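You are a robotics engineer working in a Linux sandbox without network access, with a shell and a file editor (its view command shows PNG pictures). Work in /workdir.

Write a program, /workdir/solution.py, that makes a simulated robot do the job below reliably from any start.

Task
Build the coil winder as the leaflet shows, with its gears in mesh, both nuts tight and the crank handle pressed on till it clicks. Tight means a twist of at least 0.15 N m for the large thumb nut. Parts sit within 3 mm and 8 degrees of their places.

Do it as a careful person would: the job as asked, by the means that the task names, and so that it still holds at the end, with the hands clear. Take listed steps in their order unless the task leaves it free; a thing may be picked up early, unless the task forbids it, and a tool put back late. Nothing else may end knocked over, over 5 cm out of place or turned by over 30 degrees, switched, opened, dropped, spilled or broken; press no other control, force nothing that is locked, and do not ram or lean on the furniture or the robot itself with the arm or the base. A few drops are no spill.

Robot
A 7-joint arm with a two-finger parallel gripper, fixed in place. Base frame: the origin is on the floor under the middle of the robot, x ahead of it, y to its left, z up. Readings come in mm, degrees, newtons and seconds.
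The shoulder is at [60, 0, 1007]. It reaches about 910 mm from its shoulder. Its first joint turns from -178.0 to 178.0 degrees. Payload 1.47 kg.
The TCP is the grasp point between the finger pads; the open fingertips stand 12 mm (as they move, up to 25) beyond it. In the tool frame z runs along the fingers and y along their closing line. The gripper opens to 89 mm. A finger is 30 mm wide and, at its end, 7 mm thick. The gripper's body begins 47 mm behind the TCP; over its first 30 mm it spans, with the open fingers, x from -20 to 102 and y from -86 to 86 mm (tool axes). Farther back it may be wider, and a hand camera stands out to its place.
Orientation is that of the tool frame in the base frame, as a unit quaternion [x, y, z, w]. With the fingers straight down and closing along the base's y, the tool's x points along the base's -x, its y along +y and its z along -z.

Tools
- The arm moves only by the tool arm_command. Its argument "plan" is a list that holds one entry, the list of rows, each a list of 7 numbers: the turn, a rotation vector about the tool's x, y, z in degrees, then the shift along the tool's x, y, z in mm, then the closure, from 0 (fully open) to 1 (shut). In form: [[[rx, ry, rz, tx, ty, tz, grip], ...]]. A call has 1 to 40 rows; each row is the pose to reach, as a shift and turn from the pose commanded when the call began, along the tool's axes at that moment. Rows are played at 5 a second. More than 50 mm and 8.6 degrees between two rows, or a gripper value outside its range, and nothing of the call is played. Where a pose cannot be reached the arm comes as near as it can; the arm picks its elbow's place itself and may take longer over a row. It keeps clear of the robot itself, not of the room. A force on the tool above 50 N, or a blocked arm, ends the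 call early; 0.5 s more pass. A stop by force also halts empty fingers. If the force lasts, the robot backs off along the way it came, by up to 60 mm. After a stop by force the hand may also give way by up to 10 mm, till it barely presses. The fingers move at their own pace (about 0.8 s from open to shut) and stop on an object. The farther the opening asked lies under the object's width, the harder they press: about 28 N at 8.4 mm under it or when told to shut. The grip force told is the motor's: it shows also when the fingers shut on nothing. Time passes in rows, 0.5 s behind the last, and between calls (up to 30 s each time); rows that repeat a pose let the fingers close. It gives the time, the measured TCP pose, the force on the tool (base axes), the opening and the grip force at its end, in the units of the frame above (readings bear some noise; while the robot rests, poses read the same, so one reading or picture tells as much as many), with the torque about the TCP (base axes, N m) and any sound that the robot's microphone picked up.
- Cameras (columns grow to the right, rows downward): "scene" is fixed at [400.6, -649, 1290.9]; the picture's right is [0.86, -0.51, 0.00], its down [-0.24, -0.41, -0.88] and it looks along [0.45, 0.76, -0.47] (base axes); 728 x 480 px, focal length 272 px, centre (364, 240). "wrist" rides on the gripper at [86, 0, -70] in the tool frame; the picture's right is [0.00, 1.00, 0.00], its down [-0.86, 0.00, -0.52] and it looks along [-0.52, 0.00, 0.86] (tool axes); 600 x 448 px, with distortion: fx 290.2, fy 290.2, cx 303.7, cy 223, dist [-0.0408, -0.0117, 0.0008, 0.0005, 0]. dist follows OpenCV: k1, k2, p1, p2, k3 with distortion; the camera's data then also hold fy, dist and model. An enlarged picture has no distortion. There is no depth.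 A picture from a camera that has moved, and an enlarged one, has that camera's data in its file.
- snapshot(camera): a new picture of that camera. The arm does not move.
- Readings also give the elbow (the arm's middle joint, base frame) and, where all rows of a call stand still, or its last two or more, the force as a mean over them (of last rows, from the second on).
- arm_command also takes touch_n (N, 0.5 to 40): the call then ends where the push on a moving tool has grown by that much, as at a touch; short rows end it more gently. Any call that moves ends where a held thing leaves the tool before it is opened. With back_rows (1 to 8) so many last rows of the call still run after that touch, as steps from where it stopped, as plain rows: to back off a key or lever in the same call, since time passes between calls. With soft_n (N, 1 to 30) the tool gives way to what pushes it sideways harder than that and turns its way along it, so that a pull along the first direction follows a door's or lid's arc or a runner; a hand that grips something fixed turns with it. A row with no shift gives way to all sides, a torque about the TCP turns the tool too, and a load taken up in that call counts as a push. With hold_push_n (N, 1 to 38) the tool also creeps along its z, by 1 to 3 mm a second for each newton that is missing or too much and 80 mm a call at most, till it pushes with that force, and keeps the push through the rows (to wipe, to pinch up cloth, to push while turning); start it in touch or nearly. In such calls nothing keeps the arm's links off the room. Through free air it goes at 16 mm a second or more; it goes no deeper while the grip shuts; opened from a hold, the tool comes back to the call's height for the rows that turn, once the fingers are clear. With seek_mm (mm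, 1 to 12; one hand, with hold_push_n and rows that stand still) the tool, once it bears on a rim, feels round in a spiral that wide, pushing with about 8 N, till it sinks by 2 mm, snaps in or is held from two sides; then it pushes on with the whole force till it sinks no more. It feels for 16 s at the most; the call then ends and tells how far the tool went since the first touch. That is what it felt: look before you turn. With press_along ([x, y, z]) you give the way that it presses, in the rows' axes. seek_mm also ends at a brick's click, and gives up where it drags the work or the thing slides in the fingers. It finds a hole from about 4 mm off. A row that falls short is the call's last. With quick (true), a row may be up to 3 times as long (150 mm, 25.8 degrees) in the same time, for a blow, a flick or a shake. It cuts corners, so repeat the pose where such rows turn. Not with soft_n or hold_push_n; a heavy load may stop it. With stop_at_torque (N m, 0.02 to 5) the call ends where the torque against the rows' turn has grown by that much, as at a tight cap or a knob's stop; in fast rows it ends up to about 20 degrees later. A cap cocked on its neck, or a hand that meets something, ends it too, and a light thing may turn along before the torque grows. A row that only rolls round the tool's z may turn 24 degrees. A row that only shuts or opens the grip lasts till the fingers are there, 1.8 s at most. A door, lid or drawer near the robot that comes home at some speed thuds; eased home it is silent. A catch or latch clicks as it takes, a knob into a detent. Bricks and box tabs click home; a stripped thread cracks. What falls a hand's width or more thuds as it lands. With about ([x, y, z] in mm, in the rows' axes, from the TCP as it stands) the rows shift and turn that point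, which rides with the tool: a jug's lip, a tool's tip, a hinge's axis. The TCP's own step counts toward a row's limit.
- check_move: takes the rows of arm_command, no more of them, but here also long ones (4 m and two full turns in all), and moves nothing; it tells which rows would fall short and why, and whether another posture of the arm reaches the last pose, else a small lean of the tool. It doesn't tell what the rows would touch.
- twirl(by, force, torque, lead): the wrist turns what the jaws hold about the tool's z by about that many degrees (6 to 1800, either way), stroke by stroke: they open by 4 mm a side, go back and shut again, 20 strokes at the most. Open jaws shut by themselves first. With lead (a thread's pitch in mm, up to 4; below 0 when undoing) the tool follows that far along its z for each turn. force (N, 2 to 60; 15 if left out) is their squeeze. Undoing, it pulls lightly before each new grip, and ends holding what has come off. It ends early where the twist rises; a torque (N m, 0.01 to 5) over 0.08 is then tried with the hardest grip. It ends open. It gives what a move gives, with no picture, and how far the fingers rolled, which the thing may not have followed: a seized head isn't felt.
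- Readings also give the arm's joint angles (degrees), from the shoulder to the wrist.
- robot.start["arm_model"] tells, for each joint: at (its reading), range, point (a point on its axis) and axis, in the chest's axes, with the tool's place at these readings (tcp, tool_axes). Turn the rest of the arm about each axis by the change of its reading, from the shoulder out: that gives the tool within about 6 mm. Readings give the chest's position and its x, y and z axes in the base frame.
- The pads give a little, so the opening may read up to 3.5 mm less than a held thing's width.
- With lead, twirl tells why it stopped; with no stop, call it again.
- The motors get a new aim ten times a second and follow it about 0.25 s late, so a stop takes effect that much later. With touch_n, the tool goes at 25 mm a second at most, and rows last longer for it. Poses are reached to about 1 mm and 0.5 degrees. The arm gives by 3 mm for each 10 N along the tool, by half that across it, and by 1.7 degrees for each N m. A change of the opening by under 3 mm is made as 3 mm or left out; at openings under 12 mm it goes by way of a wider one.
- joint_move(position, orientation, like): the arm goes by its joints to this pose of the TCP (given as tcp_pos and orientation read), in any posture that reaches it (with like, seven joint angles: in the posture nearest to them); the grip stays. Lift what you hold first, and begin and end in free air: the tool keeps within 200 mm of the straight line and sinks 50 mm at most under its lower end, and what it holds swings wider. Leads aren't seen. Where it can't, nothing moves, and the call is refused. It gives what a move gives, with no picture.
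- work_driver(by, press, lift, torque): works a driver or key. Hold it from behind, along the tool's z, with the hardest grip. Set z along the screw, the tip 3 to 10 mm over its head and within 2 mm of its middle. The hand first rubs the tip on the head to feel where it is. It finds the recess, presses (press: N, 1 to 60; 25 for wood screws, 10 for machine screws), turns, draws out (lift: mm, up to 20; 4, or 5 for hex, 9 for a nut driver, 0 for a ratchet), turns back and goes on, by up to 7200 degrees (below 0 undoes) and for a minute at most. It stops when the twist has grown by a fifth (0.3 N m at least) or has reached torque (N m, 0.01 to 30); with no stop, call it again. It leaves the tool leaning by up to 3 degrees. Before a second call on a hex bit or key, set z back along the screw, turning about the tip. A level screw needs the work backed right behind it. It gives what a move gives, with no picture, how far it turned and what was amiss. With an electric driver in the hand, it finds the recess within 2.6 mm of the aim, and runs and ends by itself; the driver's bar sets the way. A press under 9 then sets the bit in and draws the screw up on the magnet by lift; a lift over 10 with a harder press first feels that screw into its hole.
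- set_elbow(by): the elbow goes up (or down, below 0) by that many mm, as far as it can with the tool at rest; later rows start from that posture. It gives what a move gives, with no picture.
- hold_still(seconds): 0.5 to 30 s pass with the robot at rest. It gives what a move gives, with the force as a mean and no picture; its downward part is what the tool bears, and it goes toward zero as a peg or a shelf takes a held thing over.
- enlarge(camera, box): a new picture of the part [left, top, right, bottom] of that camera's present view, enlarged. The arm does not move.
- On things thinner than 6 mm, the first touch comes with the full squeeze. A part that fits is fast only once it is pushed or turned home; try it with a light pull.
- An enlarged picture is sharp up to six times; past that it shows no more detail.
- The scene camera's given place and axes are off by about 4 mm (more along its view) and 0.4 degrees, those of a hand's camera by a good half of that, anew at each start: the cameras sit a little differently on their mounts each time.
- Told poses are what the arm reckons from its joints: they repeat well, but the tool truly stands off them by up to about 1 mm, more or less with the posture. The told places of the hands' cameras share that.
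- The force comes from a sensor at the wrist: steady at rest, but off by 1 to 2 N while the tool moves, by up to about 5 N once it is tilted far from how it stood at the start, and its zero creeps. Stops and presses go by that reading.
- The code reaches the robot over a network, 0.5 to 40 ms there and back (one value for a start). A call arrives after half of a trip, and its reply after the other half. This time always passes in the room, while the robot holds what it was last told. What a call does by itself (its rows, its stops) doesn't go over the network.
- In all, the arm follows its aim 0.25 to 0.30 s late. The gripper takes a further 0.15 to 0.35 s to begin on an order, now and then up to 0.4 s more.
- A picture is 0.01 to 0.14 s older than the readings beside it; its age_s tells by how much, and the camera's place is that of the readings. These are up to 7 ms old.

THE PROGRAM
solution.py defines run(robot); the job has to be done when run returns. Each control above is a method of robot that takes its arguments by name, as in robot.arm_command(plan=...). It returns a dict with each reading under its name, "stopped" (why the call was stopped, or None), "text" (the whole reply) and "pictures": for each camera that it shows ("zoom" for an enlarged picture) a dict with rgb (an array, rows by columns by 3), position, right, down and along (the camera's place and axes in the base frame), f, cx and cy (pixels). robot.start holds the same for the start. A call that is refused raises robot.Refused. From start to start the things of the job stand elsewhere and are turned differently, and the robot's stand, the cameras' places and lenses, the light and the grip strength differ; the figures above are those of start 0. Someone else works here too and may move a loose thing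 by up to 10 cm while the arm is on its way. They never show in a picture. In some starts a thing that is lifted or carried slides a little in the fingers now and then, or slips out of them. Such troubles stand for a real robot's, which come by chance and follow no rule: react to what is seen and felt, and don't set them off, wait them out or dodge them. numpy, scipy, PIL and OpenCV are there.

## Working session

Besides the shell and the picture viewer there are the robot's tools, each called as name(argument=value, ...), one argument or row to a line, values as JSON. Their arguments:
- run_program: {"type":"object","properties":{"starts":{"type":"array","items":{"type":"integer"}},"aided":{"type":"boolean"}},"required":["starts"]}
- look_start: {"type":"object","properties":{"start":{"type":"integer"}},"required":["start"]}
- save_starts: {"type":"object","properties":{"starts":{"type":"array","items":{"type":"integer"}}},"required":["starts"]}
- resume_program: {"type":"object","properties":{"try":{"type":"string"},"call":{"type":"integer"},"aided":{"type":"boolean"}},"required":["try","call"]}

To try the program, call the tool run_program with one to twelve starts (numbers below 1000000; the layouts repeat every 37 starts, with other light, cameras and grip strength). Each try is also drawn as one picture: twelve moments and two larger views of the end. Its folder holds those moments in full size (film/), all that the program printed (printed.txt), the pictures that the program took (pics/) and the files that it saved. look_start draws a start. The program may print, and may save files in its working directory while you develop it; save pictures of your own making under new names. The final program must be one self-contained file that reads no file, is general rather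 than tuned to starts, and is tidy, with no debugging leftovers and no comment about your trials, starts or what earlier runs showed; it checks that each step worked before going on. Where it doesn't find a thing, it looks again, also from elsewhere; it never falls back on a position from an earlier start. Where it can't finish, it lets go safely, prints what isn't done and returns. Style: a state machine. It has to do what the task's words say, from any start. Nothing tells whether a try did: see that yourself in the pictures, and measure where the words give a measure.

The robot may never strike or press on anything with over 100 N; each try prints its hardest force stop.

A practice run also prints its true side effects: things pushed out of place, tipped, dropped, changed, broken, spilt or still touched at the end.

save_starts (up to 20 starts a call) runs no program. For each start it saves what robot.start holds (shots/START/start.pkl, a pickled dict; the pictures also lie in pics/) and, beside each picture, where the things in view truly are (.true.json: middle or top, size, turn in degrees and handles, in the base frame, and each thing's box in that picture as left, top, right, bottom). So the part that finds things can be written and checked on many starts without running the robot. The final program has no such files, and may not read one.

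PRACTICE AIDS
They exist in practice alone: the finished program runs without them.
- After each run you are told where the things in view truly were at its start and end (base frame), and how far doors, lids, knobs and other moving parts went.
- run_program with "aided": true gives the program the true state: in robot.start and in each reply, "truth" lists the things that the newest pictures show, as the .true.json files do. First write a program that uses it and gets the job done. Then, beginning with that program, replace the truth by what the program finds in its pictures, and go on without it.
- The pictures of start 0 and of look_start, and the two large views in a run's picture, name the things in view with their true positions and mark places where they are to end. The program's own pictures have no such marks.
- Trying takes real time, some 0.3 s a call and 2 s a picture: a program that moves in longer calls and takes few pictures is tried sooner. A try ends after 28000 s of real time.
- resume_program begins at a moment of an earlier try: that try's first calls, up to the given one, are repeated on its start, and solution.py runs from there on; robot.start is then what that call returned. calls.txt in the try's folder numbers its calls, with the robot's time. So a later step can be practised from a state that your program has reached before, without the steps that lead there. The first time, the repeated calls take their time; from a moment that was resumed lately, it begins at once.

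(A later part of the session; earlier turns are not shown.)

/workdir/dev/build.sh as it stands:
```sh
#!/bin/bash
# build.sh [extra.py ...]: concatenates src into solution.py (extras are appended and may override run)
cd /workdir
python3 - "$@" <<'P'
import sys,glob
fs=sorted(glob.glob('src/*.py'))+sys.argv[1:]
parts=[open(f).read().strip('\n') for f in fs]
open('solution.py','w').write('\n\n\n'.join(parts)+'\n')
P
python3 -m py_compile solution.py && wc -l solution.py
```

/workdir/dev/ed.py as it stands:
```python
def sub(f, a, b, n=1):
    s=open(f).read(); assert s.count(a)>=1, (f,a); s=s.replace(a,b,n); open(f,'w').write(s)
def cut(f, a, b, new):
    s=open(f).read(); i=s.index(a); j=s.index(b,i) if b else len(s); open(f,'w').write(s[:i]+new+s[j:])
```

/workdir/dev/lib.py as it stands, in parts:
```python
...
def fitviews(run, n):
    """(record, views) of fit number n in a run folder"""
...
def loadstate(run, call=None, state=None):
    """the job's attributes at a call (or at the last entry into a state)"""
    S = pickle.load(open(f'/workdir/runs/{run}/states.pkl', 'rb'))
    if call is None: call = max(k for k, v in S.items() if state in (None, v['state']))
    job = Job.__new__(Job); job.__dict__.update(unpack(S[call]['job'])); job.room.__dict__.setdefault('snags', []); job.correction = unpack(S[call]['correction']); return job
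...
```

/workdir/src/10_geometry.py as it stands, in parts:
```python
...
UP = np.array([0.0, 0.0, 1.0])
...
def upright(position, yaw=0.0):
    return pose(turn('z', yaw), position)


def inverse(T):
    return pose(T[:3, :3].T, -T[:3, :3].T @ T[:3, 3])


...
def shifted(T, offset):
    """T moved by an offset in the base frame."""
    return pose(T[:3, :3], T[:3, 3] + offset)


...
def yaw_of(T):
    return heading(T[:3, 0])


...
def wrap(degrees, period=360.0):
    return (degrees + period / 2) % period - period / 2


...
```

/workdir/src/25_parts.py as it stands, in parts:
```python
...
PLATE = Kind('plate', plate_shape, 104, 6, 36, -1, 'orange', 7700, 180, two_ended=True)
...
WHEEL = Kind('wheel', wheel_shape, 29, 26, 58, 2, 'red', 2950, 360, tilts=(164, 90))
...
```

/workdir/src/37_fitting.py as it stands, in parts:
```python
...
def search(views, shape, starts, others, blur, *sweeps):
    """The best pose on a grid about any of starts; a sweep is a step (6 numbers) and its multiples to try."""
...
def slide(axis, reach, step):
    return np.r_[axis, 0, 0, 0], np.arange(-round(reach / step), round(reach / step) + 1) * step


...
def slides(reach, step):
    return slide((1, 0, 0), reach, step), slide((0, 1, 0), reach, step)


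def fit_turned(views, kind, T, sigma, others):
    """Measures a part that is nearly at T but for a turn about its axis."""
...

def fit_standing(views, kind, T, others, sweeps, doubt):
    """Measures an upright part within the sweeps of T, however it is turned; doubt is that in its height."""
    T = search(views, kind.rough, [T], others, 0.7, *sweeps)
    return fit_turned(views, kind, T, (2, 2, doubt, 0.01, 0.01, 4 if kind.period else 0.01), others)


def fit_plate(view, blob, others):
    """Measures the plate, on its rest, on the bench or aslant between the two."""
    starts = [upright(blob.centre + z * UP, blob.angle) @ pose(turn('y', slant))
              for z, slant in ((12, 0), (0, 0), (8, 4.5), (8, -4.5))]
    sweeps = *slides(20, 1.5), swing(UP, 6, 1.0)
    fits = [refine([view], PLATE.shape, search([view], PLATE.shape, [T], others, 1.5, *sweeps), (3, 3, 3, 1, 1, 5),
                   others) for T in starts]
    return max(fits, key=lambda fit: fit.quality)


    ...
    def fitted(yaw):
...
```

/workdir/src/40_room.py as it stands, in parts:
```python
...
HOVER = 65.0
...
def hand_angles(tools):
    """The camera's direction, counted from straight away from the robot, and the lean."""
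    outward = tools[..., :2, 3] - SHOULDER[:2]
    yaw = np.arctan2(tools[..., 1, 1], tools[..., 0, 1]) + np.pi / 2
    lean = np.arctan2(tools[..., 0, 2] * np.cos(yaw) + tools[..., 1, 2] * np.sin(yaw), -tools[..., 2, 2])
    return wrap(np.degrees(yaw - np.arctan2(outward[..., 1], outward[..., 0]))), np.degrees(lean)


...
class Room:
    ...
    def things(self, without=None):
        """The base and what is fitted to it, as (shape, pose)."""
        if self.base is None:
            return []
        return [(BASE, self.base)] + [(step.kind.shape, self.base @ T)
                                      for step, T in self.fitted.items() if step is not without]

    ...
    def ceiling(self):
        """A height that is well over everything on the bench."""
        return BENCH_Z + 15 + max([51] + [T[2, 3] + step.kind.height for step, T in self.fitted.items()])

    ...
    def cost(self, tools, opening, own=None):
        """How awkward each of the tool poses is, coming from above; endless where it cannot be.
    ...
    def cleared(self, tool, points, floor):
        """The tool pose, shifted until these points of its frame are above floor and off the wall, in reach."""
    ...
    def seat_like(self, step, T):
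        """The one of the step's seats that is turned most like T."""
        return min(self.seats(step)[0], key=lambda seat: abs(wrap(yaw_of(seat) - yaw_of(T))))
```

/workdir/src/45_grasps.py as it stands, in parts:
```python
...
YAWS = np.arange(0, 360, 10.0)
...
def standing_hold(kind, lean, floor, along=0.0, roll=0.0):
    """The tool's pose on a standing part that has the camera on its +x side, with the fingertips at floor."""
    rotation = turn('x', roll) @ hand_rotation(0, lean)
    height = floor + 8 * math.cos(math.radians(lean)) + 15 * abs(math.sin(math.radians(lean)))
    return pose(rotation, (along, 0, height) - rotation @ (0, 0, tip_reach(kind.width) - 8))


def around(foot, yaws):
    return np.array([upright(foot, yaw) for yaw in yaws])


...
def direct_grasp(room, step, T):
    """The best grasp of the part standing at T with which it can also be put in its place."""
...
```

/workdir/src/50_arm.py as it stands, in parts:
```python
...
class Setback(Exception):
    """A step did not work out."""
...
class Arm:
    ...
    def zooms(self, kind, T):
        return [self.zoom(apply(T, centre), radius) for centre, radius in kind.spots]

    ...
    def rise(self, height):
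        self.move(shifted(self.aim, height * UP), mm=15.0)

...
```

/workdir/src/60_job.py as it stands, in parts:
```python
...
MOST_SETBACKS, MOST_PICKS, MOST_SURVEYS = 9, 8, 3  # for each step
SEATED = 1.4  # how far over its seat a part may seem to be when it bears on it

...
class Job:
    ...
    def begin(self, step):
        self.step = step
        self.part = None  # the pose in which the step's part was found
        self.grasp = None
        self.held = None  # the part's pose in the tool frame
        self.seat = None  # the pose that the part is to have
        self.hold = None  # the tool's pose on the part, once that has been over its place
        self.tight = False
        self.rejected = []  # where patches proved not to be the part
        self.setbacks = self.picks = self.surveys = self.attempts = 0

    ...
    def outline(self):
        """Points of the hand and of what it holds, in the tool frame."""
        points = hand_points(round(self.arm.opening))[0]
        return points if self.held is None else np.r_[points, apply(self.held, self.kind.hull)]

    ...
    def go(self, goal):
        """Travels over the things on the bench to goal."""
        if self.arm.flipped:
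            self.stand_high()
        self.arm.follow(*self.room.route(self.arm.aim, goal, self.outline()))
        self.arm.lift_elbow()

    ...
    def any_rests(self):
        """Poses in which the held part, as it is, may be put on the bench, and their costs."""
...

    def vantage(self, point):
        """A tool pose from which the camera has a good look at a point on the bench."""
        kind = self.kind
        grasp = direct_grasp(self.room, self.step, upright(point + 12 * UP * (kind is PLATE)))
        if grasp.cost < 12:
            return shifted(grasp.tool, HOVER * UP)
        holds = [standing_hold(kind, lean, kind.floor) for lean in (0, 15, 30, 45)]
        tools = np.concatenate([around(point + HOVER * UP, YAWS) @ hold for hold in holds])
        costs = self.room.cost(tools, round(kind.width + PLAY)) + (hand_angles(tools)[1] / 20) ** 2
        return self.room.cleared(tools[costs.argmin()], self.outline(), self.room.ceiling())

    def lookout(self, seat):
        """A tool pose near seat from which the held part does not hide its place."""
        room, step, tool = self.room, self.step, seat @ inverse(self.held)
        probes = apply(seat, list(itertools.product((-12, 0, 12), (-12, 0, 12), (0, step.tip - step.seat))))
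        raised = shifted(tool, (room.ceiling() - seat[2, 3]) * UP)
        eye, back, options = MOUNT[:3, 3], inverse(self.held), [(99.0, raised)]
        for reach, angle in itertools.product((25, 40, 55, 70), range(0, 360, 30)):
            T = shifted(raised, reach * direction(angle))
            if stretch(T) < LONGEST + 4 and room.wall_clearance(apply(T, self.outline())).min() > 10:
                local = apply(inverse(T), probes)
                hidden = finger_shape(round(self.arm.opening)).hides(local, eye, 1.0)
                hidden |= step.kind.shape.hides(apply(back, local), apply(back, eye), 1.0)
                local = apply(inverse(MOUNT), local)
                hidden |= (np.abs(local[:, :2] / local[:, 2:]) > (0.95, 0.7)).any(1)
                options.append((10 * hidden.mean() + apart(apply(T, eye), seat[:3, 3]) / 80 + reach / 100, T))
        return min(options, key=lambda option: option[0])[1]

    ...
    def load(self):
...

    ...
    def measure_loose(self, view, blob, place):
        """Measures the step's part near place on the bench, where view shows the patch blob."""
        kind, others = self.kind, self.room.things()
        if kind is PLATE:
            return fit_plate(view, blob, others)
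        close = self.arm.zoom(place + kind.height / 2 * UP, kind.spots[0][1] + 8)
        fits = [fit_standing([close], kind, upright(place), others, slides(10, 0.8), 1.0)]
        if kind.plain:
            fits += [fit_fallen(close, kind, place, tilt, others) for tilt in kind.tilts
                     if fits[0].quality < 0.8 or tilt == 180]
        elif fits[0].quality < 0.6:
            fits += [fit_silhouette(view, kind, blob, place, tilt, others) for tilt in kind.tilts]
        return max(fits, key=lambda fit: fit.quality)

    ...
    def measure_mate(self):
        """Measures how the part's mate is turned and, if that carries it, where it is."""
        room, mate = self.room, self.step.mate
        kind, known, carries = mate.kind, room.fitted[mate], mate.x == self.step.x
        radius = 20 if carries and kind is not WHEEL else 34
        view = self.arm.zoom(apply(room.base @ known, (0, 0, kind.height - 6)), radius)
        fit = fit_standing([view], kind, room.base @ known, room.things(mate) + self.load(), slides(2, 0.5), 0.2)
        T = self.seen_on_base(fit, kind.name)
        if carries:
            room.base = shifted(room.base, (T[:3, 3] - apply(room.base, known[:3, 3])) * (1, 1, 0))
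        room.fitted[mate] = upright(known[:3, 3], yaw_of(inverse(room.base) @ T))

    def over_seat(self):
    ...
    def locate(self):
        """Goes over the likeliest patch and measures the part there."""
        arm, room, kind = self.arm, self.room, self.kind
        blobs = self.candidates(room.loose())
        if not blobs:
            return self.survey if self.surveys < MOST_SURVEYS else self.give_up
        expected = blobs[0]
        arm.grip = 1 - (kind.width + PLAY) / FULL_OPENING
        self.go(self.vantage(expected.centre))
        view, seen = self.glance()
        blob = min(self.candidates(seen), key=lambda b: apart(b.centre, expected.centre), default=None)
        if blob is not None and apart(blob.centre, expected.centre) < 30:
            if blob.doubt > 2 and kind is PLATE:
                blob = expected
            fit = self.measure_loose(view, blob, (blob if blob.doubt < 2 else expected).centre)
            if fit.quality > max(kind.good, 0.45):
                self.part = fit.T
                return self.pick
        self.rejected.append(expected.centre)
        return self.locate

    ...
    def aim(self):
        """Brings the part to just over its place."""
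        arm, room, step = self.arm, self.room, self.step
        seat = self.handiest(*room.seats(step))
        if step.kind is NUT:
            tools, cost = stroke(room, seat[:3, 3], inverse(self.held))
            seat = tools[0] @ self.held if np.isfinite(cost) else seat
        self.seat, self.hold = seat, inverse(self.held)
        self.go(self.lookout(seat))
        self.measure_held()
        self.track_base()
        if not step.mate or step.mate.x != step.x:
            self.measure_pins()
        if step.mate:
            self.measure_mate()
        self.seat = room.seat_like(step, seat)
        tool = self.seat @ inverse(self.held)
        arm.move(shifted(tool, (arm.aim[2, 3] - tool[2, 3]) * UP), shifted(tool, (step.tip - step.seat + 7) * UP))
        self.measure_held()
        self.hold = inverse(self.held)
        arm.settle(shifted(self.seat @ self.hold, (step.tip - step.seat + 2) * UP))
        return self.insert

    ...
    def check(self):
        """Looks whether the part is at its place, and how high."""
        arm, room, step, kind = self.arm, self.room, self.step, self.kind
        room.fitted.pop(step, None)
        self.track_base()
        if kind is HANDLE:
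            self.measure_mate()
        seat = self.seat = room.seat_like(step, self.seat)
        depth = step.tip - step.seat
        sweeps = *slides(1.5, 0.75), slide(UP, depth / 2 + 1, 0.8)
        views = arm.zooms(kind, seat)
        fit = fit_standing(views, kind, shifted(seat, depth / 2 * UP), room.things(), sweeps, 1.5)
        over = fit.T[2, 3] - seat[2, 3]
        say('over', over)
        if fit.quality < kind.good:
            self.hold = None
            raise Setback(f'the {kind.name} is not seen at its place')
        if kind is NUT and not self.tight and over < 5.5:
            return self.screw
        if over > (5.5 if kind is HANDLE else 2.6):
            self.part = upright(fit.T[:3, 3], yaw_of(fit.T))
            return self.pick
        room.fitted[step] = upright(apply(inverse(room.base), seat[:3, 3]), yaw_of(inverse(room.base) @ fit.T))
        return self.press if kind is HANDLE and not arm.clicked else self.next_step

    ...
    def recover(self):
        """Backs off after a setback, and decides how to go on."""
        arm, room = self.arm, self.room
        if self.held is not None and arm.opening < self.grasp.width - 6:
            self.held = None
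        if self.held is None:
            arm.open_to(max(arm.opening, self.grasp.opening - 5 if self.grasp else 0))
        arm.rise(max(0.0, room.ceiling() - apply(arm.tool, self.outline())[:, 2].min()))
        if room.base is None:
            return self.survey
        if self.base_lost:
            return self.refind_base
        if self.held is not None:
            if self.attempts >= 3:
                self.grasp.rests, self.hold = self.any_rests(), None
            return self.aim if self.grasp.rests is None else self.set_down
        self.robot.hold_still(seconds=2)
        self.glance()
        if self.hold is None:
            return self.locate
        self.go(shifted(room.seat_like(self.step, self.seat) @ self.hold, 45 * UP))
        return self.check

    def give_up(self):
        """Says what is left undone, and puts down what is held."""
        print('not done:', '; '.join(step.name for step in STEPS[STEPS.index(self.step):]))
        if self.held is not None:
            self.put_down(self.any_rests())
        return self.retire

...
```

```bash
cd /workdir && python3 - <<'E'
exec(open('dev/ed.py').read())
f='src/37_fitting.py'
cut(f,'def fit_standing','def fit_plate','''def fit_standing(views, kind, T, others, reach, doubt):
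    """Measures an upright part within reach of T, however it is turned; doubt is that in its height."""
    T = search(views, kind.rough, [T], others, 0.7, *slides(reach, min(reach / 4, 0.8)))
    return fit_turned(views, kind, T, (2, 2, doubt, 0.01, 0.01, 4 if kind.period else 0.01), others)


def fit_on_pin(views, kind, seat, depth, others):
    """Measures a part that is on its seat, or stuck up to depth above it."""
    sweeps = *slides(1.5, 0.75), slide(UP, depth / 2 + 1, 0.8)
    starts = [seat] + [search(views, shape, [shifted(seat, depth / 2 * UP)], others, 0.7, *sweeps)
                       for shape in {kind.shape, kind.rough}]
    fits = [fit_turned(views, kind, T, (1, 1, 1.5, 0.01, 0.01, 4 if kind.period else 0.01), others) for T in starts]
    return max(fits, key=lambda fit: fit.quality)


''')
f='src/60_job.py'
sub(f,"upright(place), others, slides(10, 0.8), 1.0)","upright(place), others, 10, 1.0)")
sub(f,"room.things(mate) + self.load(), slides(2, 0.5), 0.2)","room.things(mate) + self.load(), 2, 0.2)")
sub(f,"""        room.fitted[mate] = upright(known[:3, 3], yaw_of(inverse(room.base) @ T))
""","""        turned = wrap(yaw_of(inverse(room.base) @ T) - yaw_of(known), 60 if kind is WHEEL else kind.period)
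        room.fitted[mate] = upright(known[:3, 3], yaw_of(known) + turned)
""")
cut(f,"        depth = step.tip - step.seat\n","        over = fit.T","""        fit = fit_on_pin(arm.zooms(kind, seat), kind, seat, step.tip - step.seat, room.things())
""")
sub(f,"""            self.hold = None
            raise Setback(f'the {kind.name} is not seen at its place')""","""            self.looks -= 1
            raise Setback(f'the {kind.name} is not seen at its place')""")
sub(f,"""        self.hold = None  # the tool's pose on the part, once that has been over its place
""","""        self.hold = None  # the tool's pose on the part
        self.looks = 0  # how often the part is still to be looked for at its place, if it is missed
""")
sub(f,"""        self.seat, self.hold = seat, inverse(self.held)
""","""        self.seat, self.hold, self.looks = seat, inverse(self.held), 1
""")
sub(f,"""        self.held = None
        self.arm.rise(45)
        return self.check
""","""        self.held, self.looks = None, 3
        self.arm.rise(45)
        return self.check

    def inspect(self):
        \"\"\"Takes the camera to the part's place.\"\"\"
        self.go(self.viewpoint(self.seat[:3, 3] + 45 * UP))
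        return self.check
""")
cut(f,"        if self.hold is None:\n            return self.locate","    def give_up","""        return self.inspect if self.looks > 0 else self.locate

""")
sub(f,"self.grasp.rests, self.hold = self.any_rests(), None","self.grasp.rests, self.looks = self.any_rests(), 0")
cut(f,"    def vantage(self","    def lookout","""    def viewpoint(self, foot):
        \"\"\"A tool pose at which the open hand would be about the part standing at foot, turned unlike it is now.\"\"\"
        kind, room = self.kind, self.room
        tools = np.concatenate([around(foot, YAWS) @ standing_hold(kind, lean, kind.floor) for lean in (0, 15, 30, 45)])
        twist, lean = hand_angles(tools)
        costs = room.cost(tools, round(self.arm.opening)) + (lean / 20) ** 2
        costs += 2 * (np.abs(wrap(twist - hand_angles(self.arm.tool)[0])) < 40)
        return room.cleared(tools[costs.argmin()], self.outline(), room.ceiling())

""")
sub(f,"""        self.go(self.vantage(expected.centre))
""","""        grasp = direct_grasp(room, self.step, upright(expected.centre + 12 * UP * (kind is PLATE)))
        self.go(shifted(grasp.tool, HOVER * UP) if grasp.cost < 12 else self.viewpoint(expected.centre + HOVER * UP))
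""")
sub(f,"if fit.quality > max(kind.good, 0.45):","if fit.quality > RECOGNISED:")
sub(f,"SEATED = 1.4","RECOGNISED = 0.56  # the quality of fit from which a loose thing is taken to be the part\nSEATED = 1.4")
E
grep -n "seats\b\|self.looks\|self.hold" src/60_job.py | head -30; dev/build.sh dev/x_dev.py; cat > /tmp/t.py <<'E'
exec(open('/workdir/dev/lib.py').read())
for run in ('025_start9','025_start14','025_start17'):
    F=pickle.load(open(f'/workdir/runs/{run}/fits.pkl','rb')); n=max(F)
    rec,views=fitviews(run,n)
    S=pickle.load(open(f'/workdir/runs/{run}/states.pkl','rb'))
    job=loadstate(run,state='check')
    seat=job.room.seat_like(job.step,job.seat)
    import time;t=time.time()
    fit=fit_on_pin(views,job.kind,seat,job.step.tip-job.step.seat,job.room.things())
    print(run,fit.quality,fit.T[:3,3]-seat[:3,3],time.time()-t)
E
python3 /tmp/t.py
```

```text
27:        self.hold = None  # the tool's pose on the part
28:        self.looks = 0  # how often the part is still to be looked for at its place, if it is missed
340:        seat = self.handiest(*room.seats(step))
344:        self.seat, self.hold, self.looks = seat, inverse(self.held), 1
356:        self.hold = inverse(self.held)
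357:        arm.settle(shifted(self.seat @ self.hold, (step.tip - step.seat + 2) * UP))
380:        tools = stroke(self.room, self.seat[:3, 3], self.hold)[0]
422:        self.held, self.looks = None, 3
443:            self.looks -= 1
489:                self.grasp.rests, self.looks = self.any_rests(), 0
493:        return self.inspect if self.looks > 0 else self.locate
2024 solution.py
025_start9 1.0 [-0.14 -0.07  0.27] 0.5785312652587891
025_start14 0.9916666666666667 [0.23 0.09 0.05] 0.5676045417785645
025_start17 0.9916666666666667 [-0.47  0.05 -0.22] 0.4951753616333008
```

run_program(
  starts=[0,9,13,14,17,19,1,2,3,4,5,6],
  aided=true,
)

```text
start 0: the program ran to its end; ended at 867 s after 518 calls; force stops 0; side effects: none; picture: runs/026_start0/film.png
truly, at the start (base frame, mm): winder base middle [541.0, 340.0, 755.0], turned -95.0 degrees; orange crank gear middle [422.0, 670.0, 752.0], turned 165.0 degrees; teal double gear middle [399.0, 553.0, 741.0], turned -129.0 degrees; purple riser middle [455.0, 275.0, 736.0], turned -110.0 degrees; yellow spindle gear middle [490.0, 525.0, 746.0], turned -139.0 degrees; walnut top plate middle [597.0, 82.0, 745.0], turned -97.0 degrees; white pillar middle [452.0, 204.0, 743.0], turned -170.0 degrees; red hand wheel middle [427.0, 393.0, 743.0], turned -80.0 degrees; blue bobbin middle [372.0, 97.0, 746.0], turned -13.0 degrees; large thumb nut middle [552.0, 492.0, 737.0], turned 25.0 degrees; large thumb nut middle [480.0, 30.0, 737.0], turned -6.0 degrees; black crank handle middle [495.0, 167.0, 739.0], turned -103.0 degrees
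truly, at the end (base frame, mm): winder base middle [540.0, 340.0, 755.0], turned -95.0 degrees; orange crank gear middle [544.0, 378.0, 766.0], turned 144.0 degrees; teal double gear middle [540.0, 340.0, 754.0], turned -106.0 degrees; yellow spindle gear middle [537.0, 302.0, 772.0], turned -133.0 degrees; walnut top plate middle [540.0, 340.0, 771.0], turned -95.0 degrees; red hand wheel middle [544.0, 378.0, 789.0], turned 83.0 degrees; blue bobbin middle [537.0, 302.0, 792.0], turned 47.0 degrees; large thumb nut middle [548.0, 428.0, 780.0], turned 88.0 degrees; large thumb nut middle [532.0, 252.0, 780.0], turned 146.0 degrees; black crank handle middle [546.0, 397.0, 802.0], turned -170.0 degrees; plate rest middle [597.0, 82.0, 736.0], turned -97.0 degrees
setback: the handle is not seen at its place
the coil winder is built

start 9: the program ran to its end; ended at 1273 s after 839 calls; force stops 0; side effects: none; picture: runs/026_start9/film.png
truly, at the start (base frame, mm): winder base middle [506.0, 324.0, 755.0], turned -49.0 degrees; orange crank gear middle [306.0, 233.0, 752.0], turned -76.0 degrees; teal double gear middle [300.0, 424.0, 741.0], turned 134.0 degrees; purple riser middle [379.0, 281.0, 736.0], turned -36.0 degrees; yellow spindle gear middle [218.0, 464.0, 746.0], turned -176.0 degrees; walnut top plate middle [724.0, 161.0, 745.0], turned -52.0 degrees; white pillar middle [270.0, 506.0, 743.0], turned -113.0 degrees; white pillar middle [172.0, 368.0, 743.0], turned -37.0 degrees; red hand wheel middle [572.0, 133.0, 743.0], turned -85.0 degrees; blue bobbin middle [649.0, 70.0, 746.0], turned -102.0 degrees; large thumb nut middle [455.0, 44.0, 737.0], turned 22.0 degrees; large thumb nut middle [384.0, 201.0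, 737.0], turned 102.0 degrees; black crank handle middle [745.0, -2.0, 739.0], turned 22.0 degrees; plate rest middle [724.0, 161.0, 736.0], turned -52.0 degrees
truly, at the end (base frame, mm): winder base middle [505.0, 324.0, 755.0], turned -48.0 degrees; orange crank gear middle [479.0, 353.0, 766.0], turned -109.0 degrees; teal double gear middle [505.0, 324.0, 754.0], turned 22.0 degrees; walnut top plate middle [505.0, 325.0, 771.0], turned -49.0 degrees; white pillar middle [447.0, 390.0, 755.0], turned -42.0 degrees; red hand wheel middle [480.0, 353.0, 789.0], turned 130.0 degrees; blue bobbin middle [530.0, 296.0, 792.0], turned -171.0 degrees; large thumb nut middle [563.0, 258.0, 780.0], turned -24.0 degrees; large thumb nut middle [447.0, 390.0, 780.0], turned -111.0 degrees; black crank handle middle [467.0, 368.0, 803.0], turned -20.0 degrees
setback: the handle is not seen at its place
setback: the handle is not seen at its place
setback: the handle is not seen at its place
not done: the handle on the wheel

start 13: the program ran to its end; ended at 1137 s after 684 calls; force stops 0; side effects: none; picture: runs/026_start13/film.png
truly, at the start (base frame, mm): winder base middle [628.0, 270.0, 755.0], turned 100.0 degrees; orange crank gear middle [468.0, 242.0, 752.0], turned 10.0 degrees; teal double gear middle [537.0, 459.0, 741.0], turned -85.0 degrees; purple riser middle [681.0, 447.0, 736.0], turned -63.0 degrees; yellow spindle gear middle [443.0, 499.0, 746.0], turned -173.0 degrees; walnut top plate middle [664.0, -43.0, 745.0], turned -94.0 degrees; white pillar middle [515.0, 316.0, 743.0], turned 31.0 degrees; white pillar middle [504.0, 178.0, 743.0], turned 15.0 degrees; red hand wheel middle [513.0, 94.0, 743.0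], turned -33.0 degrees; blue bobbin middle [483.0, 12.0, 746.0], turned 166.0 degrees; large thumb nut middle [549.0, -2.0, 737.0], turned 85.0 degrees; large thumb nut middle [560.0, -154.0, 737.0], turned -101.0 degrees; black crank handle middle [435.0, -132.0, 739.0], turned 167.0 degrees
truly, at the end (base frame, mm): winder base middle [628.0, 270.0, 755.0], turned 100.0 degrees; orange crank gear middle [635.0, 232.0, 766.0], turned 42.0 degrees; teal double gear middle [628.0, 270.0, 754.0], turned -39.0 degrees; walnut top plate middle [628.0, 270.0, 771.0], turned 101.0 degrees; white pillar middle [644.0, 183.0, 755.0], turned 55.0 degrees; red hand wheel middle [635.0, 233.0, 789.0], turned -78.0 degrees; blue bobbin middle [621.0, 308.0, 792.0], turned -107.0 degrees; large thumb nut middle [644.0, 183.0, 780.0], turned -135.0 degrees; black crank handle middle [639.0, 213.0, 803.0], turned -33.0 degrees; red fuse middle [589.0, -270.0, 747.0], turned -90.0 degrees; nylon standoff middle [470.0, -305.0, 736.0], turned -90.0 degrees; blue fuse middle [589.0, -310.0, 747.0], turned -90.0 degrees; stepper driver middle [641.0, -284.0, 749.0], turned -90.0 degrees; yellow relay middle [589.0, -350.0, 750.0], turned -90.0 degrees; nylon standoff middle [470.0, -350.0, 736.0], turned -90.0 degrees; stepper driver middle [641.0, -328.0, 749.0], turned -90.0 degrees
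setback: the handle is not seen at its place
setback: the handle is not seen at its place
setback: the handle is not seen at its place
not done: the handle on the wheel

start 14: the program ran to its end; ended at 525 s after 361 calls; force stops 0; side effects: none; picture: runs/026_start14/film.png
truly, at the start (base frame, mm): winder base middle [695.0, 281.0, 755.0], turned -96.0 degrees; orange crank gear middle [597.0, 454.0, 752.0], turned -127.0 degrees; teal double gear middle [548.0, 630.0, 741.0], turned 36.0 degrees; purple riser middle [527.0, 354.0, 736.0], turned 39.0 degrees; yellow spindle gear middle [653.0, 596.0, 746.0], turned -4.0 degrees; walnut top plate middle [717.0, 45.0, 745.0], turned -94.0 degrees; white pillar middle [510.0, 160.0, 743.0], turned 159.0 degrees; white pillar middle [474.0, 425.0, 743.0], turned 101.0 degrees; red hand wheel middle [568.0, -17.0, 743.0], turned -32.0 degrees; blue bobbin middle [566.0, 122.0, 746.0], turned -162.0 degrees; large thumb nut middle [481.0, 281.0, 737.0], turned 123.0 degrees; large thumb nut middle [694.0, 456.0, 737.0], turned -72.0 degrees; black crank handle middle [453.0, 123.0, 739.0], turned -180.0 degrees
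truly, at the end (base frame, mm): winder base middle [695.0, 281.0, 755.0], turned -96.0 degrees; orange crank gear middle [700.0, 320.0, 766.0], turned -96.0 degrees; teal double gear middle [695.0, 282.0, 754.0], turned 22.0 degrees; yellow spindle gear middle [691.0, 243.0, 772.0], turned 64.0 degrees; walnut top plate middle [696.0, 282.0, 771.0], turned -96.0 degrees; white pillar middle [686.0, 194.0, 755.0], turned 135.0 degrees; red hand wheel middle [568.0, -17.0, 743.0], turned -32.0 degrees; blue bobbin middle [566.0, 122.0, 746.0], turned -162.0 degrees; large thumb nut middle [491.0, 282.0, 737.0], turned 111.0 degrees; large thumb nut middle [592.0, 423.0, 737.0], turned -62.0 degrees; black crank handle middle [453.0, 123.0, 739.0], turned -180.0 degrees
not done: the nut at the orange end; the nut at the yellow end; the wheel on the orange gear; the bobbin on the yellow gear; the handle on the wheel

start 17: the program ran to its end; ended at 999 s after 613 calls; force stops 0; side effects: none; picture: runs/026_start17/film.png
truly, at the start (base frame, mm): winder base middle [547.0, 190.0, 755.0], turned 19.0 degrees; orange crank gear middle [503.0, 522.0, 752.0], turned -174.0 degrees; teal double gear middle [608.0, 599.0, 741.0], turned 178.0 degrees; purple riser middle [584.0, 365.0, 736.0], turned -143.0 degrees; yellow spindle gear middle [602.0, 492.0, 746.0], turned -38.0 degrees; walnut top plate middle [672.0, -42.0, 745.0], turned -82.0 degrees; white pillar middle [410.0, 411.0, 743.0], turned -79.0 degrees; white pillar middle [676.0, 321.0, 743.0], turned 139.0 degrees; red hand wheel middle [444.0, 349.0, 743.0], turned -78.0 degrees; blue bobbin middle [601.0, 34.0, 746.0], turned -91.0 degrees; large thumb nut middle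 [527.0, 9.0, 737.0], turned -154.0 degrees; large thumb nut middle [575.0, -21.0, 737.0], turned 20.0 degrees; black crank handle middle [536.0, 68.0, 739.0], turned 107.0 degrees
truly, at the end (base frame, mm): winder base middle [547.0, 190.0, 755.0], turned 19.0 degrees; orange crank gear middle [511.0, 178.0, 766.0], turned 142.0 degrees; teal double gear middle [547.0, 191.0, 754.0], turned 176.0 degrees; yellow spindle gear middle [583.0, 203.0, 772.0], turned -56.0 degrees; walnut top plate middle [547.0, 190.0, 771.0], turned 19.0 degrees; red hand wheel middle [511.0, 178.0, 789.0], turned -95.0 degrees; blue bobbin middle [584.0, 203.0, 792.0], turned -55.0 degrees; large thumb nut middle [630.0, 220.0, 780.0], turned -7.0 degrees; large thumb nut middle [464.0, 161.0, 780.0], turned 164.0 degrees; black crank handle middle [509.0, 158.0, 802.0], turned 14.0 degrees; plate rest middle [673.0, -42.0, 736.0], turned -82.0 degrees; turntable leaflet middle [821.0, 15.0, 863.0], turned 90.0 degrees
the coil winder is built

start 19: the program ran to its end; ended at 1090 s after 681 calls; force stops 0; side effects: none; picture: runs/026_start19/film.png
truly, at the start (base frame, mm): winder base middle [627.0, 260.0, 755.0], turned -83.0 degrees; orange crank gear middle [539.0, 553.0, 752.0], turned 90.0 degrees; teal double gear middle [551.0, 451.0, 741.0], turned 26.0 degrees; purple riser middle [593.0, 521.0, 736.0], turned 50.0 degrees; yellow spindle gear middle [436.0, 333.0, 746.0], turned -120.0 degrees; walnut top plate middle [657.0, 3.0, 745.0], turned -88.0 degrees; white pillar middle [528.0, 200.0, 743.0], turned 130.0 degrees; white pillar middle [429.0, 593.0, 743.0], turned -129.0 degrees; red hand wheel middle [489.0, 135.0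, 743.0], turned 96.0 degrees; blue bobbin middle [426.0, 36.0, 746.0], turned 76.0 degrees; large thumb nut middle [584.0, -51.0, 737.0], turned -79.0 degrees; large thumb nut middle [523.0, 299.0, 737.0], turned -4.0 degrees; black crank handle middle [478.0, 216.0, 739.0], turned -101.0 degrees; nylon standoff middle [470.0, -305.0, 736.0], turned -90.0 degrees; red fuse middle [589.0, -270.0, 747.0], turned -90.0 degrees; nylon standoff middle [470.0, -350.0, 736.0], turned -90.0 degrees
truly, at the end (base frame, mm): winder base middle [626.0, 260.0, 755.0], turned -83.0 degrees; orange crank gear middle [621.0, 298.0, 766.0], turned 157.0 degrees; teal double gear middle [626.0, 260.0, 754.0], turned 57.0 degrees; walnut top plate middle [625.0, 261.0, 771.0], turned 97.0 degrees; white pillar middle [638.0, 173.0, 755.0], turned -101.0 degrees; red hand wheel middle [621.0, 298.0, 789.0], turned 96.0 degrees; blue bobbin middle [631.0, 222.0, 792.0], turned 154.0 degrees; large thumb nut middle [637.0, 173.0, 780.0], turned 61.0 degrees; large thumb nut middle [615.0, 348.0, 780.0], turned 71.0 degrees; black crank handle middle [619.0, 318.0, 803.0], turned 103.0 degrees; red fuse middle [589.0, -270.0, 747.0], turned -90.0 degrees; nylon standoff middle [470.0, -305.0, 736.0], turned -90.0 degrees; blue fuse middle [589.0, -310.0, 747.0], turned -90.0 degrees; stepper driver middle [641.0, -284.0, 749.0], turned -90.0 degrees; yellow relay middle [589.0, -350.0, 750.0], turned -90.0 degrees; nylon standoff middle [470.0, -350.0, 736.0], turned -90.0 degrees
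setback: the fingers met something on their way to the wheel
setback: the handle is not seen at its place
setback: the handle is not seen at its place
setback: the handle is not seen at its place
not done: the handle on the wheel

start 1: the program ran to its end; ended at 1119 s after 676 calls; force stops 0; side effects: none; picture: runs/026_start1/film.png
truly, at the start (base frame, mm): winder base middle [510.0, 204.0, 755.0], turned -123.0 degrees; orange crank gear middle [187.0, 451.0, 752.0], turned 42.0 degrees; teal double gear middle [444.0, 320.0, 741.0], turned 26.0 degrees; purple riser middle [329.0, 507.0, 736.0], turned -166.0 degrees; yellow spindle gear middle [315.0, 455.0, 746.0], turned -113.0 degrees; walnut top plate middle [729.0, 125.0, 745.0], turned -41.0 degrees; white pillar middle [333.0, 343.0, 743.0], turned 89.0 degrees; white pillar middle [516.0, 378.0, 743.0], turned -94.0 degrees; red hand wheel middle [642.0, 94.0, 743.0], turned 139.0 degrees; blue bobbin middle [570.0, 39.0, 746.0], turned -63.0 degrees; large thumb nut middle [422.0, 406.0, 737.0], turned -16.0 degrees; large thumb nut middle [600.0, -47.0, 737.0], turned 169.0 degrees; black crank handle middle [702.0, 49.0, 739.0], turned 118.0 degrees; winder leaflet middle [512.0, 572.0, 863.0], turned -46.0 degrees
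truly, at the end (base frame, mm): winder base middle [509.0, 207.0, 755.0], turned -123.0 degrees; orange crank gear middle [530.0, 239.0, 766.0], turned -7.0 degrees; teal double gear middle [509.0, 207.0, 754.0], turned 40.0 degrees; yellow spindle gear middle [488.0, 175.0, 772.0], turned -113.0 degrees; walnut top plate middle [509.0, 207.0, 771.0], turned 56.0 degrees; red hand wheel middle [530.0, 239.0, 789.0], turned 111.0 degrees; blue bobbin middle [488.0, 175.0, 792.0], turned 7.0 degrees; large thumb nut middle [557.0, 281.0, 780.0], turned -155.0 degrees; large thumb nut middle [461.0, 134.0, 780.0], turned 162.0 degrees; black crank handle middle [523.0, 258.0, 802.0], turned -64.0 degrees; winder leaflet middle [512.0, 572.0, 863.0], turned -46.0 degrees; plate rest middle [729.0, 125.0, 736.0], turned -41.0 degrees; turntable leaflet middle [818.0, 273.0, 863.0], turned 135.0 degrees
the coil winder is built

start 2: the program ran to its end; ended at 813 s after 477 calls; force stops 0; side effects: none; picture: runs/026_start2/film.png
truly, at the start (base frame, mm): winder base middle [568.0, 217.0, 755.0], turned -96.0 degrees; orange crank gear middle [490.0, 407.0, 752.0], turned -112.0 degrees; teal double gear middle [601.0, 541.0, 741.0], turned -33.0 degrees; purple riser middle [365.0, 396.0, 736.0], turned 142.0 degrees; yellow spindle gear middle [407.0, 272.0, 746.0], turned 169.0 degrees; walnut top plate middle [597.0, -22.0, 745.0], turned -81.0 degrees; white pillar middle [450.0, 99.0, 743.0], turned -8.0 degrees; white pillar middle [411.0, 533.0, 743.0], turned 82.0 degrees; red hand wheel middle [498.0, -87.0, 743.0], turned 30.0 degrees; blue bobbin middle [390.0, -179.0, 746.0], turned -79.0 degrees; large thumb nut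 middle [452.0, 192.0, 737.0], turned 28.0 degrees; large thumb nut middle [414.0, -72.0, 737.0], turned 174.0 degrees; black crank handle middle [500.0, -3.0, 739.0], turned -127.0 degrees
truly, at the end (base frame, mm): winder base middle [568.0, 218.0, 755.0], turned -96.0 degrees; orange crank gear middle [572.0, 256.0, 766.0], turned -98.0 degrees; teal double gear middle [568.0, 218.0, 754.0], turned -35.0 degrees; yellow spindle gear middle [564.0, 180.0, 772.0], turned 136.0 degrees; walnut top plate middle [568.0, 218.0, 771.0], turned 84.0 degrees; white pillar middle [559.0, 130.0, 755.0], turned 16.0 degrees; red hand wheel middle [571.0, 256.0, 789.0], turned 82.0 degrees; blue bobbin middle [564.0, 180.0, 792.0], turned 16.0 degrees; large thumb nut middle [576.0, 305.0, 780.0], turned 178.0 degrees; large thumb nut middle [559.0, 130.0, 780.0], turned -29.0 degrees; black crank handle middle [574.0, 275.0, 802.0], turned -177.0 degrees; winder leaflet middle [769.0, 390.0, 863.0], turned -90.0 degrees; plate rest middle [597.0, -22.0, 736.0], turned -81.0 degrees
setback: the riser is no longer there
the coil winder is built

start 3: the program ran to its end; ended at 923 s after 537 calls; force stops 0; side effects: none; picture: runs/026_start3/film.png
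truly, at the start (base frame, mm): winder base middle [689.0, 324.0, 755.0], turned -79.0 degrees; orange crank gear middle [562.0, 124.0, 752.0], turned -146.0 degrees; teal double gear middle [676.0, 527.0, 741.0], turned -73.0 degrees; purple riser middle [543.0, 461.0, 736.0], turned 35.0 degrees; yellow spindle gear middle [569.0, 307.0, 746.0], turned 150.0 degrees; walnut top plate middle [710.0, 89.0, 745.0], turned -85.0 degrees; white pillar middle [482.0, 301.0, 743.0], turned 54.0 degrees; white pillar middle [596.0, 377.0, 743.0], turned 85.0 degrees; red hand wheel middle [476.0, 375.0, 743.0], turned 0.0 degrees; blue bobbin middle [493.0, 217.0, 746.0], turned -9.0 degrees; large thumb nut middle [544.0, -44.0, 737.0], turned -127.0 degrees; large thumb nut middle [677.0, -69.0, 737.0], turned 32.0 degrees; black crank handle middle [590.0, 200.0, 739.0], turned -145.0 degrees
truly, at the end (base frame, mm): 
setback: the arm stopped on its way: stopped in row 15: the held thing left the tool; the 
setback: the nut is not seen at its place
setback: there is no way to take the nut
setback: there is no way to take the nut
setback: there is no way to take the nut
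setback: there is no way to take the nut
not done: the nut at the yellow end; the wheel on the orange gear; the bobbin on the yellow gear; the handle on the wheel

start 4: the program ran to its end; ended at 1293 s after 773 calls; force stops 0; side effects: none; picture: runs/026_start4/film.png
truly, at the start (base frame, mm): winder base middle [471.0, 269.0, 755.0], turned 141.0 degrees; orange crank gear middle [359.0, 578.0, 752.0], turned -33.0 degrees; teal double gear middle [448.0, 440.0, 741.0], turned -159.0 degrees; purple riser middle [551.0, 460.0, 736.0], turned 40.0 degrees; yellow spindle gear middle [488.0, 565.0, 746.0], turned 47.0 degrees; walnut top plate middle [569.0, -50.0, 745.0], turned -81.0 degrees; white pillar middle [570.0, 538.0, 743.0], turned -88.0 degrees; white pillar middle [590.0, 460.0, 743.0], turned 68.0 degrees; red hand wheel middle [480.0, -56.0, 743.0], turned 86.0 degrees; blue bobbin middle [354.0, -37.0, 746.0], turned 87.0 degrees; large thumb nut middle [321.0, 134.0, 737.0], turned 94.0 degrees; large thumb nut middle [298.0, 236.0, 737.0], turned -25.0 degrees; black crank handle middle [330.0, 78.0, 739.0], turned 102.0 degrees; winder leaflet middle [719.0, 440.0, 863.0], turned -90.0 degrees
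truly, at the end (base frame, mm): winder base middle [470.0, 268.0, 755.0], turned 141.0 degrees; orange crank gear middle [500.0, 244.0, 766.0], turned -38.0 degrees; teal double gear middle [470.0, 269.0, 754.0], turned 112.0 degrees; purple riser middle [440.0, 293.0, 749.0], turned -19.0 degrees; yellow spindle gear middle [440.0, 293.0, 772.0], turned -4.0 degrees; walnut top plate middle [470.0, 269.0, 771.0], turned -39.0 degrees; white pillar middle [401.0, 324.0, 755.0], turned 124.0 degrees; white pillar middle [539.0, 213.0, 755.0], turned 19.0 degrees; red hand wheel middle [500.0, 244.0, 789.0], turned -34.0 degrees; blue bobbin middle [441.0, 293.0, 792.0], turned 56.0 degrees; large thumb nut middle [539.0, 213.0, 780.0], turned -134.0 degrees; large thumb nut middle [402.0, 324.0, 780.0], turned 106.0 degrees; black crank handle middle [516.0, 233.0, 803.0], turned 74.0 degrees; nylon standoff middle [370.0, -350.0, 736.0], turned -90.0 degrees; nylon standoff middle [370.0, -395.0, 736.0], turned -90.0 degrees; nylon standoff middle [370.0, -305.0, 736.0], turned -90.0 degrees
setback: the handle is not seen at its place
setback: the handle is not seen at its place
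setback: the handle is not seen at its place
setback: the handle is not seen at its place
setback: the handle is no longer there
setback: the handle is not seen at its place
not done: the handle on the wheel

start 5: the program ran to its end; ended at 917 s after 587 calls; force stops 0; side effects: none; picture: runs/026_start5/film.png
truly, at the start (base frame, mm): winder base middle [580.0, 352.0, 755.0], turned 153.0 degrees; orange crank gear middle [385.0, 549.0, 752.0], turned 37.0 degrees; teal double gear middle [298.0, 595.0, 741.0], turned -47.0 degrees; purple riser middle [334.0, 421.0, 736.0], turned 171.0 degrees; yellow spindle gear middle [408.0, 262.0, 746.0], turned -20.0 degrees; walnut top plate middle [782.0, 209.0, 745.0], turned -42.0 degrees; white pillar middle [521.0, 266.0, 743.0], turned -65.0 degrees; white pillar middle [431.0, 355.0, 743.0], turned -110.0 degrees; red hand wheel middle [748.0, -24.0, 743.0], turned -29.0 degrees; blue bobbin middle [531.0, 117.0, 746.0], turned 135.0 degrees; large thumb nut middle [629.0, 86.0, 737.0], turned 55.0 degrees; large thumb nut middle [694.0, 149.0, 737.0], turned 33.0 degrees; black crank handle middle [661.0, 11.0, 739.0], turned 14.0 degrees
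truly, at the end (base frame, mm): winder base middle [580.0, 352.0, 755.0], turned 153.0 degrees; orange crank gear middle [614.0, 335.0, 766.0], turned -24.0 degrees; teal double gear middle [580.0, 352.0, 754.0], turned -150.0 degrees; yellow spindle gear middle [546.0, 370.0, 772.0], turned -6.0 degrees; walnut top plate middle [581.0, 352.0, 771.0], turned -27.0 degrees; red hand wheel middle [614.0, 335.0, 789.0], turned -23.0 degrees; blue bobbin middle [546.0, 370.0, 792.0], turned 114.0 degrees; large thumb nut middle [501.0, 392.0, 780.0], turned -146.0 degrees; black crank handle middle [632.0, 327.0, 802.0], turned -25.0 degrees; plate rest middle [782.0, 209.0, 736.0], turned -42.0 degrees
the coil winder is built

start 6: the program ran to its end; ended at 337 s after 175 calls; force stops 0; side effects: none; picture: runs/026_start6/film.png
truly, at the start (base frame, mm): winder base middle [275.0, 387.0, 755.0], turned -48.0 degrees; orange crank gear middle [358.0, 451.0, 752.0], turned -91.0 degrees; teal double gear middle [64.0, 538.0, 741.0], turned -126.0 degrees; purple riser middle [209.0, 578.0, 736.0], turned -107.0 degrees; yellow spindle gear middle [114.0, 677.0, 746.0], turned 103.0 degrees; walnut top plate middle [558.0, 312.0, 745.0], turned -47.0 degrees; white pillar middle [266.0, 550.0, 743.0], turned 18.0 degrees; white pillar middle [174.0, 652.0, 743.0], turned 93.0 degrees; red hand wheel middle [547.0, 38.0, 743.0], turned -54.0 degrees; blue bobbin middle [437.0, 421.0, 746.0], turned 46.0 degrees; large thumb nut middle [451.0, 260.0, 737.0], turned 95.0 degrees; large thumb nut middle [456.0, 67.0, 737.0], turned 85.0 degrees; black crank handle middle [560.0, 207.0, 739.0], turned -106.0 degrees
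truly, at the end (base frame, mm): winder base middle [275.0, 387.0, 755.0], turned -48.0 degrees; orange crank gear middle [352.0, 272.0, 747.0], turned 96.0 degrees; teal double gear middle [64.0, 538.0, 741.0], turned -126.0 degrees; purple riser middle [209.0, 578.0, 736.0], turned -107.0 degrees; yellow spindle gear middle [114.0, 677.0, 746.0], turned 103.0 degrees; walnut top plate middle [558.0, 312.0, 745.0], turned -47.0 degrees; white pillar middle [266.0, 550.0, 743.0], turned 18.0 degrees; white pillar middle [174.0, 652.0, 743.0], turned 93.0 degrees; red hand wheel middle [547.0, 38.0, 743.0], turned -54.0 degrees; blue bobbin middle [437.0, 421.0, 746.0], turned 46.0 degrees; large thumb nut middle [451.0, 260.0, 737.0], turned 95.0 degrees; large thumb nut middle [456.0, 67.0, 737.0], turned 85.0 degrees; black crank handle middle [560.0, 207.0, 739.0], turned -106.0 degrees; plate rest middle [558.0, 312.0, 736.0], turned -47.0 degrees; turntable leaflet middle [676.0, 415.0, 863.0], turned 135.0 degrees
setback: the arm stopped on its way: stopped in row 9: the held thing left the tool; the c
setback: the orange gear is not seen at its place
setback: the fingers did not close on the orange gear
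setback: there is no way to take the orange gear
setback: the fingers did not close on the orange gear
setback: the fingers did not close on the orange gear
setback: there is no way to take the orange gear
setback: the fingers did not close on the orange gear
setback: there is no way to take the orange gear
not done: the orange gear on its pin; the riser on the yellow pin; the teal gear on the middle pin; the yellow gear on the riser; the pillar at the orange end; the pillar at the yellow end; the top plate; the nut at the orange end; the nut at the yellow end; the wheel on the orange gear; the bobbin on the yellow gear; the handle on the wheel
```

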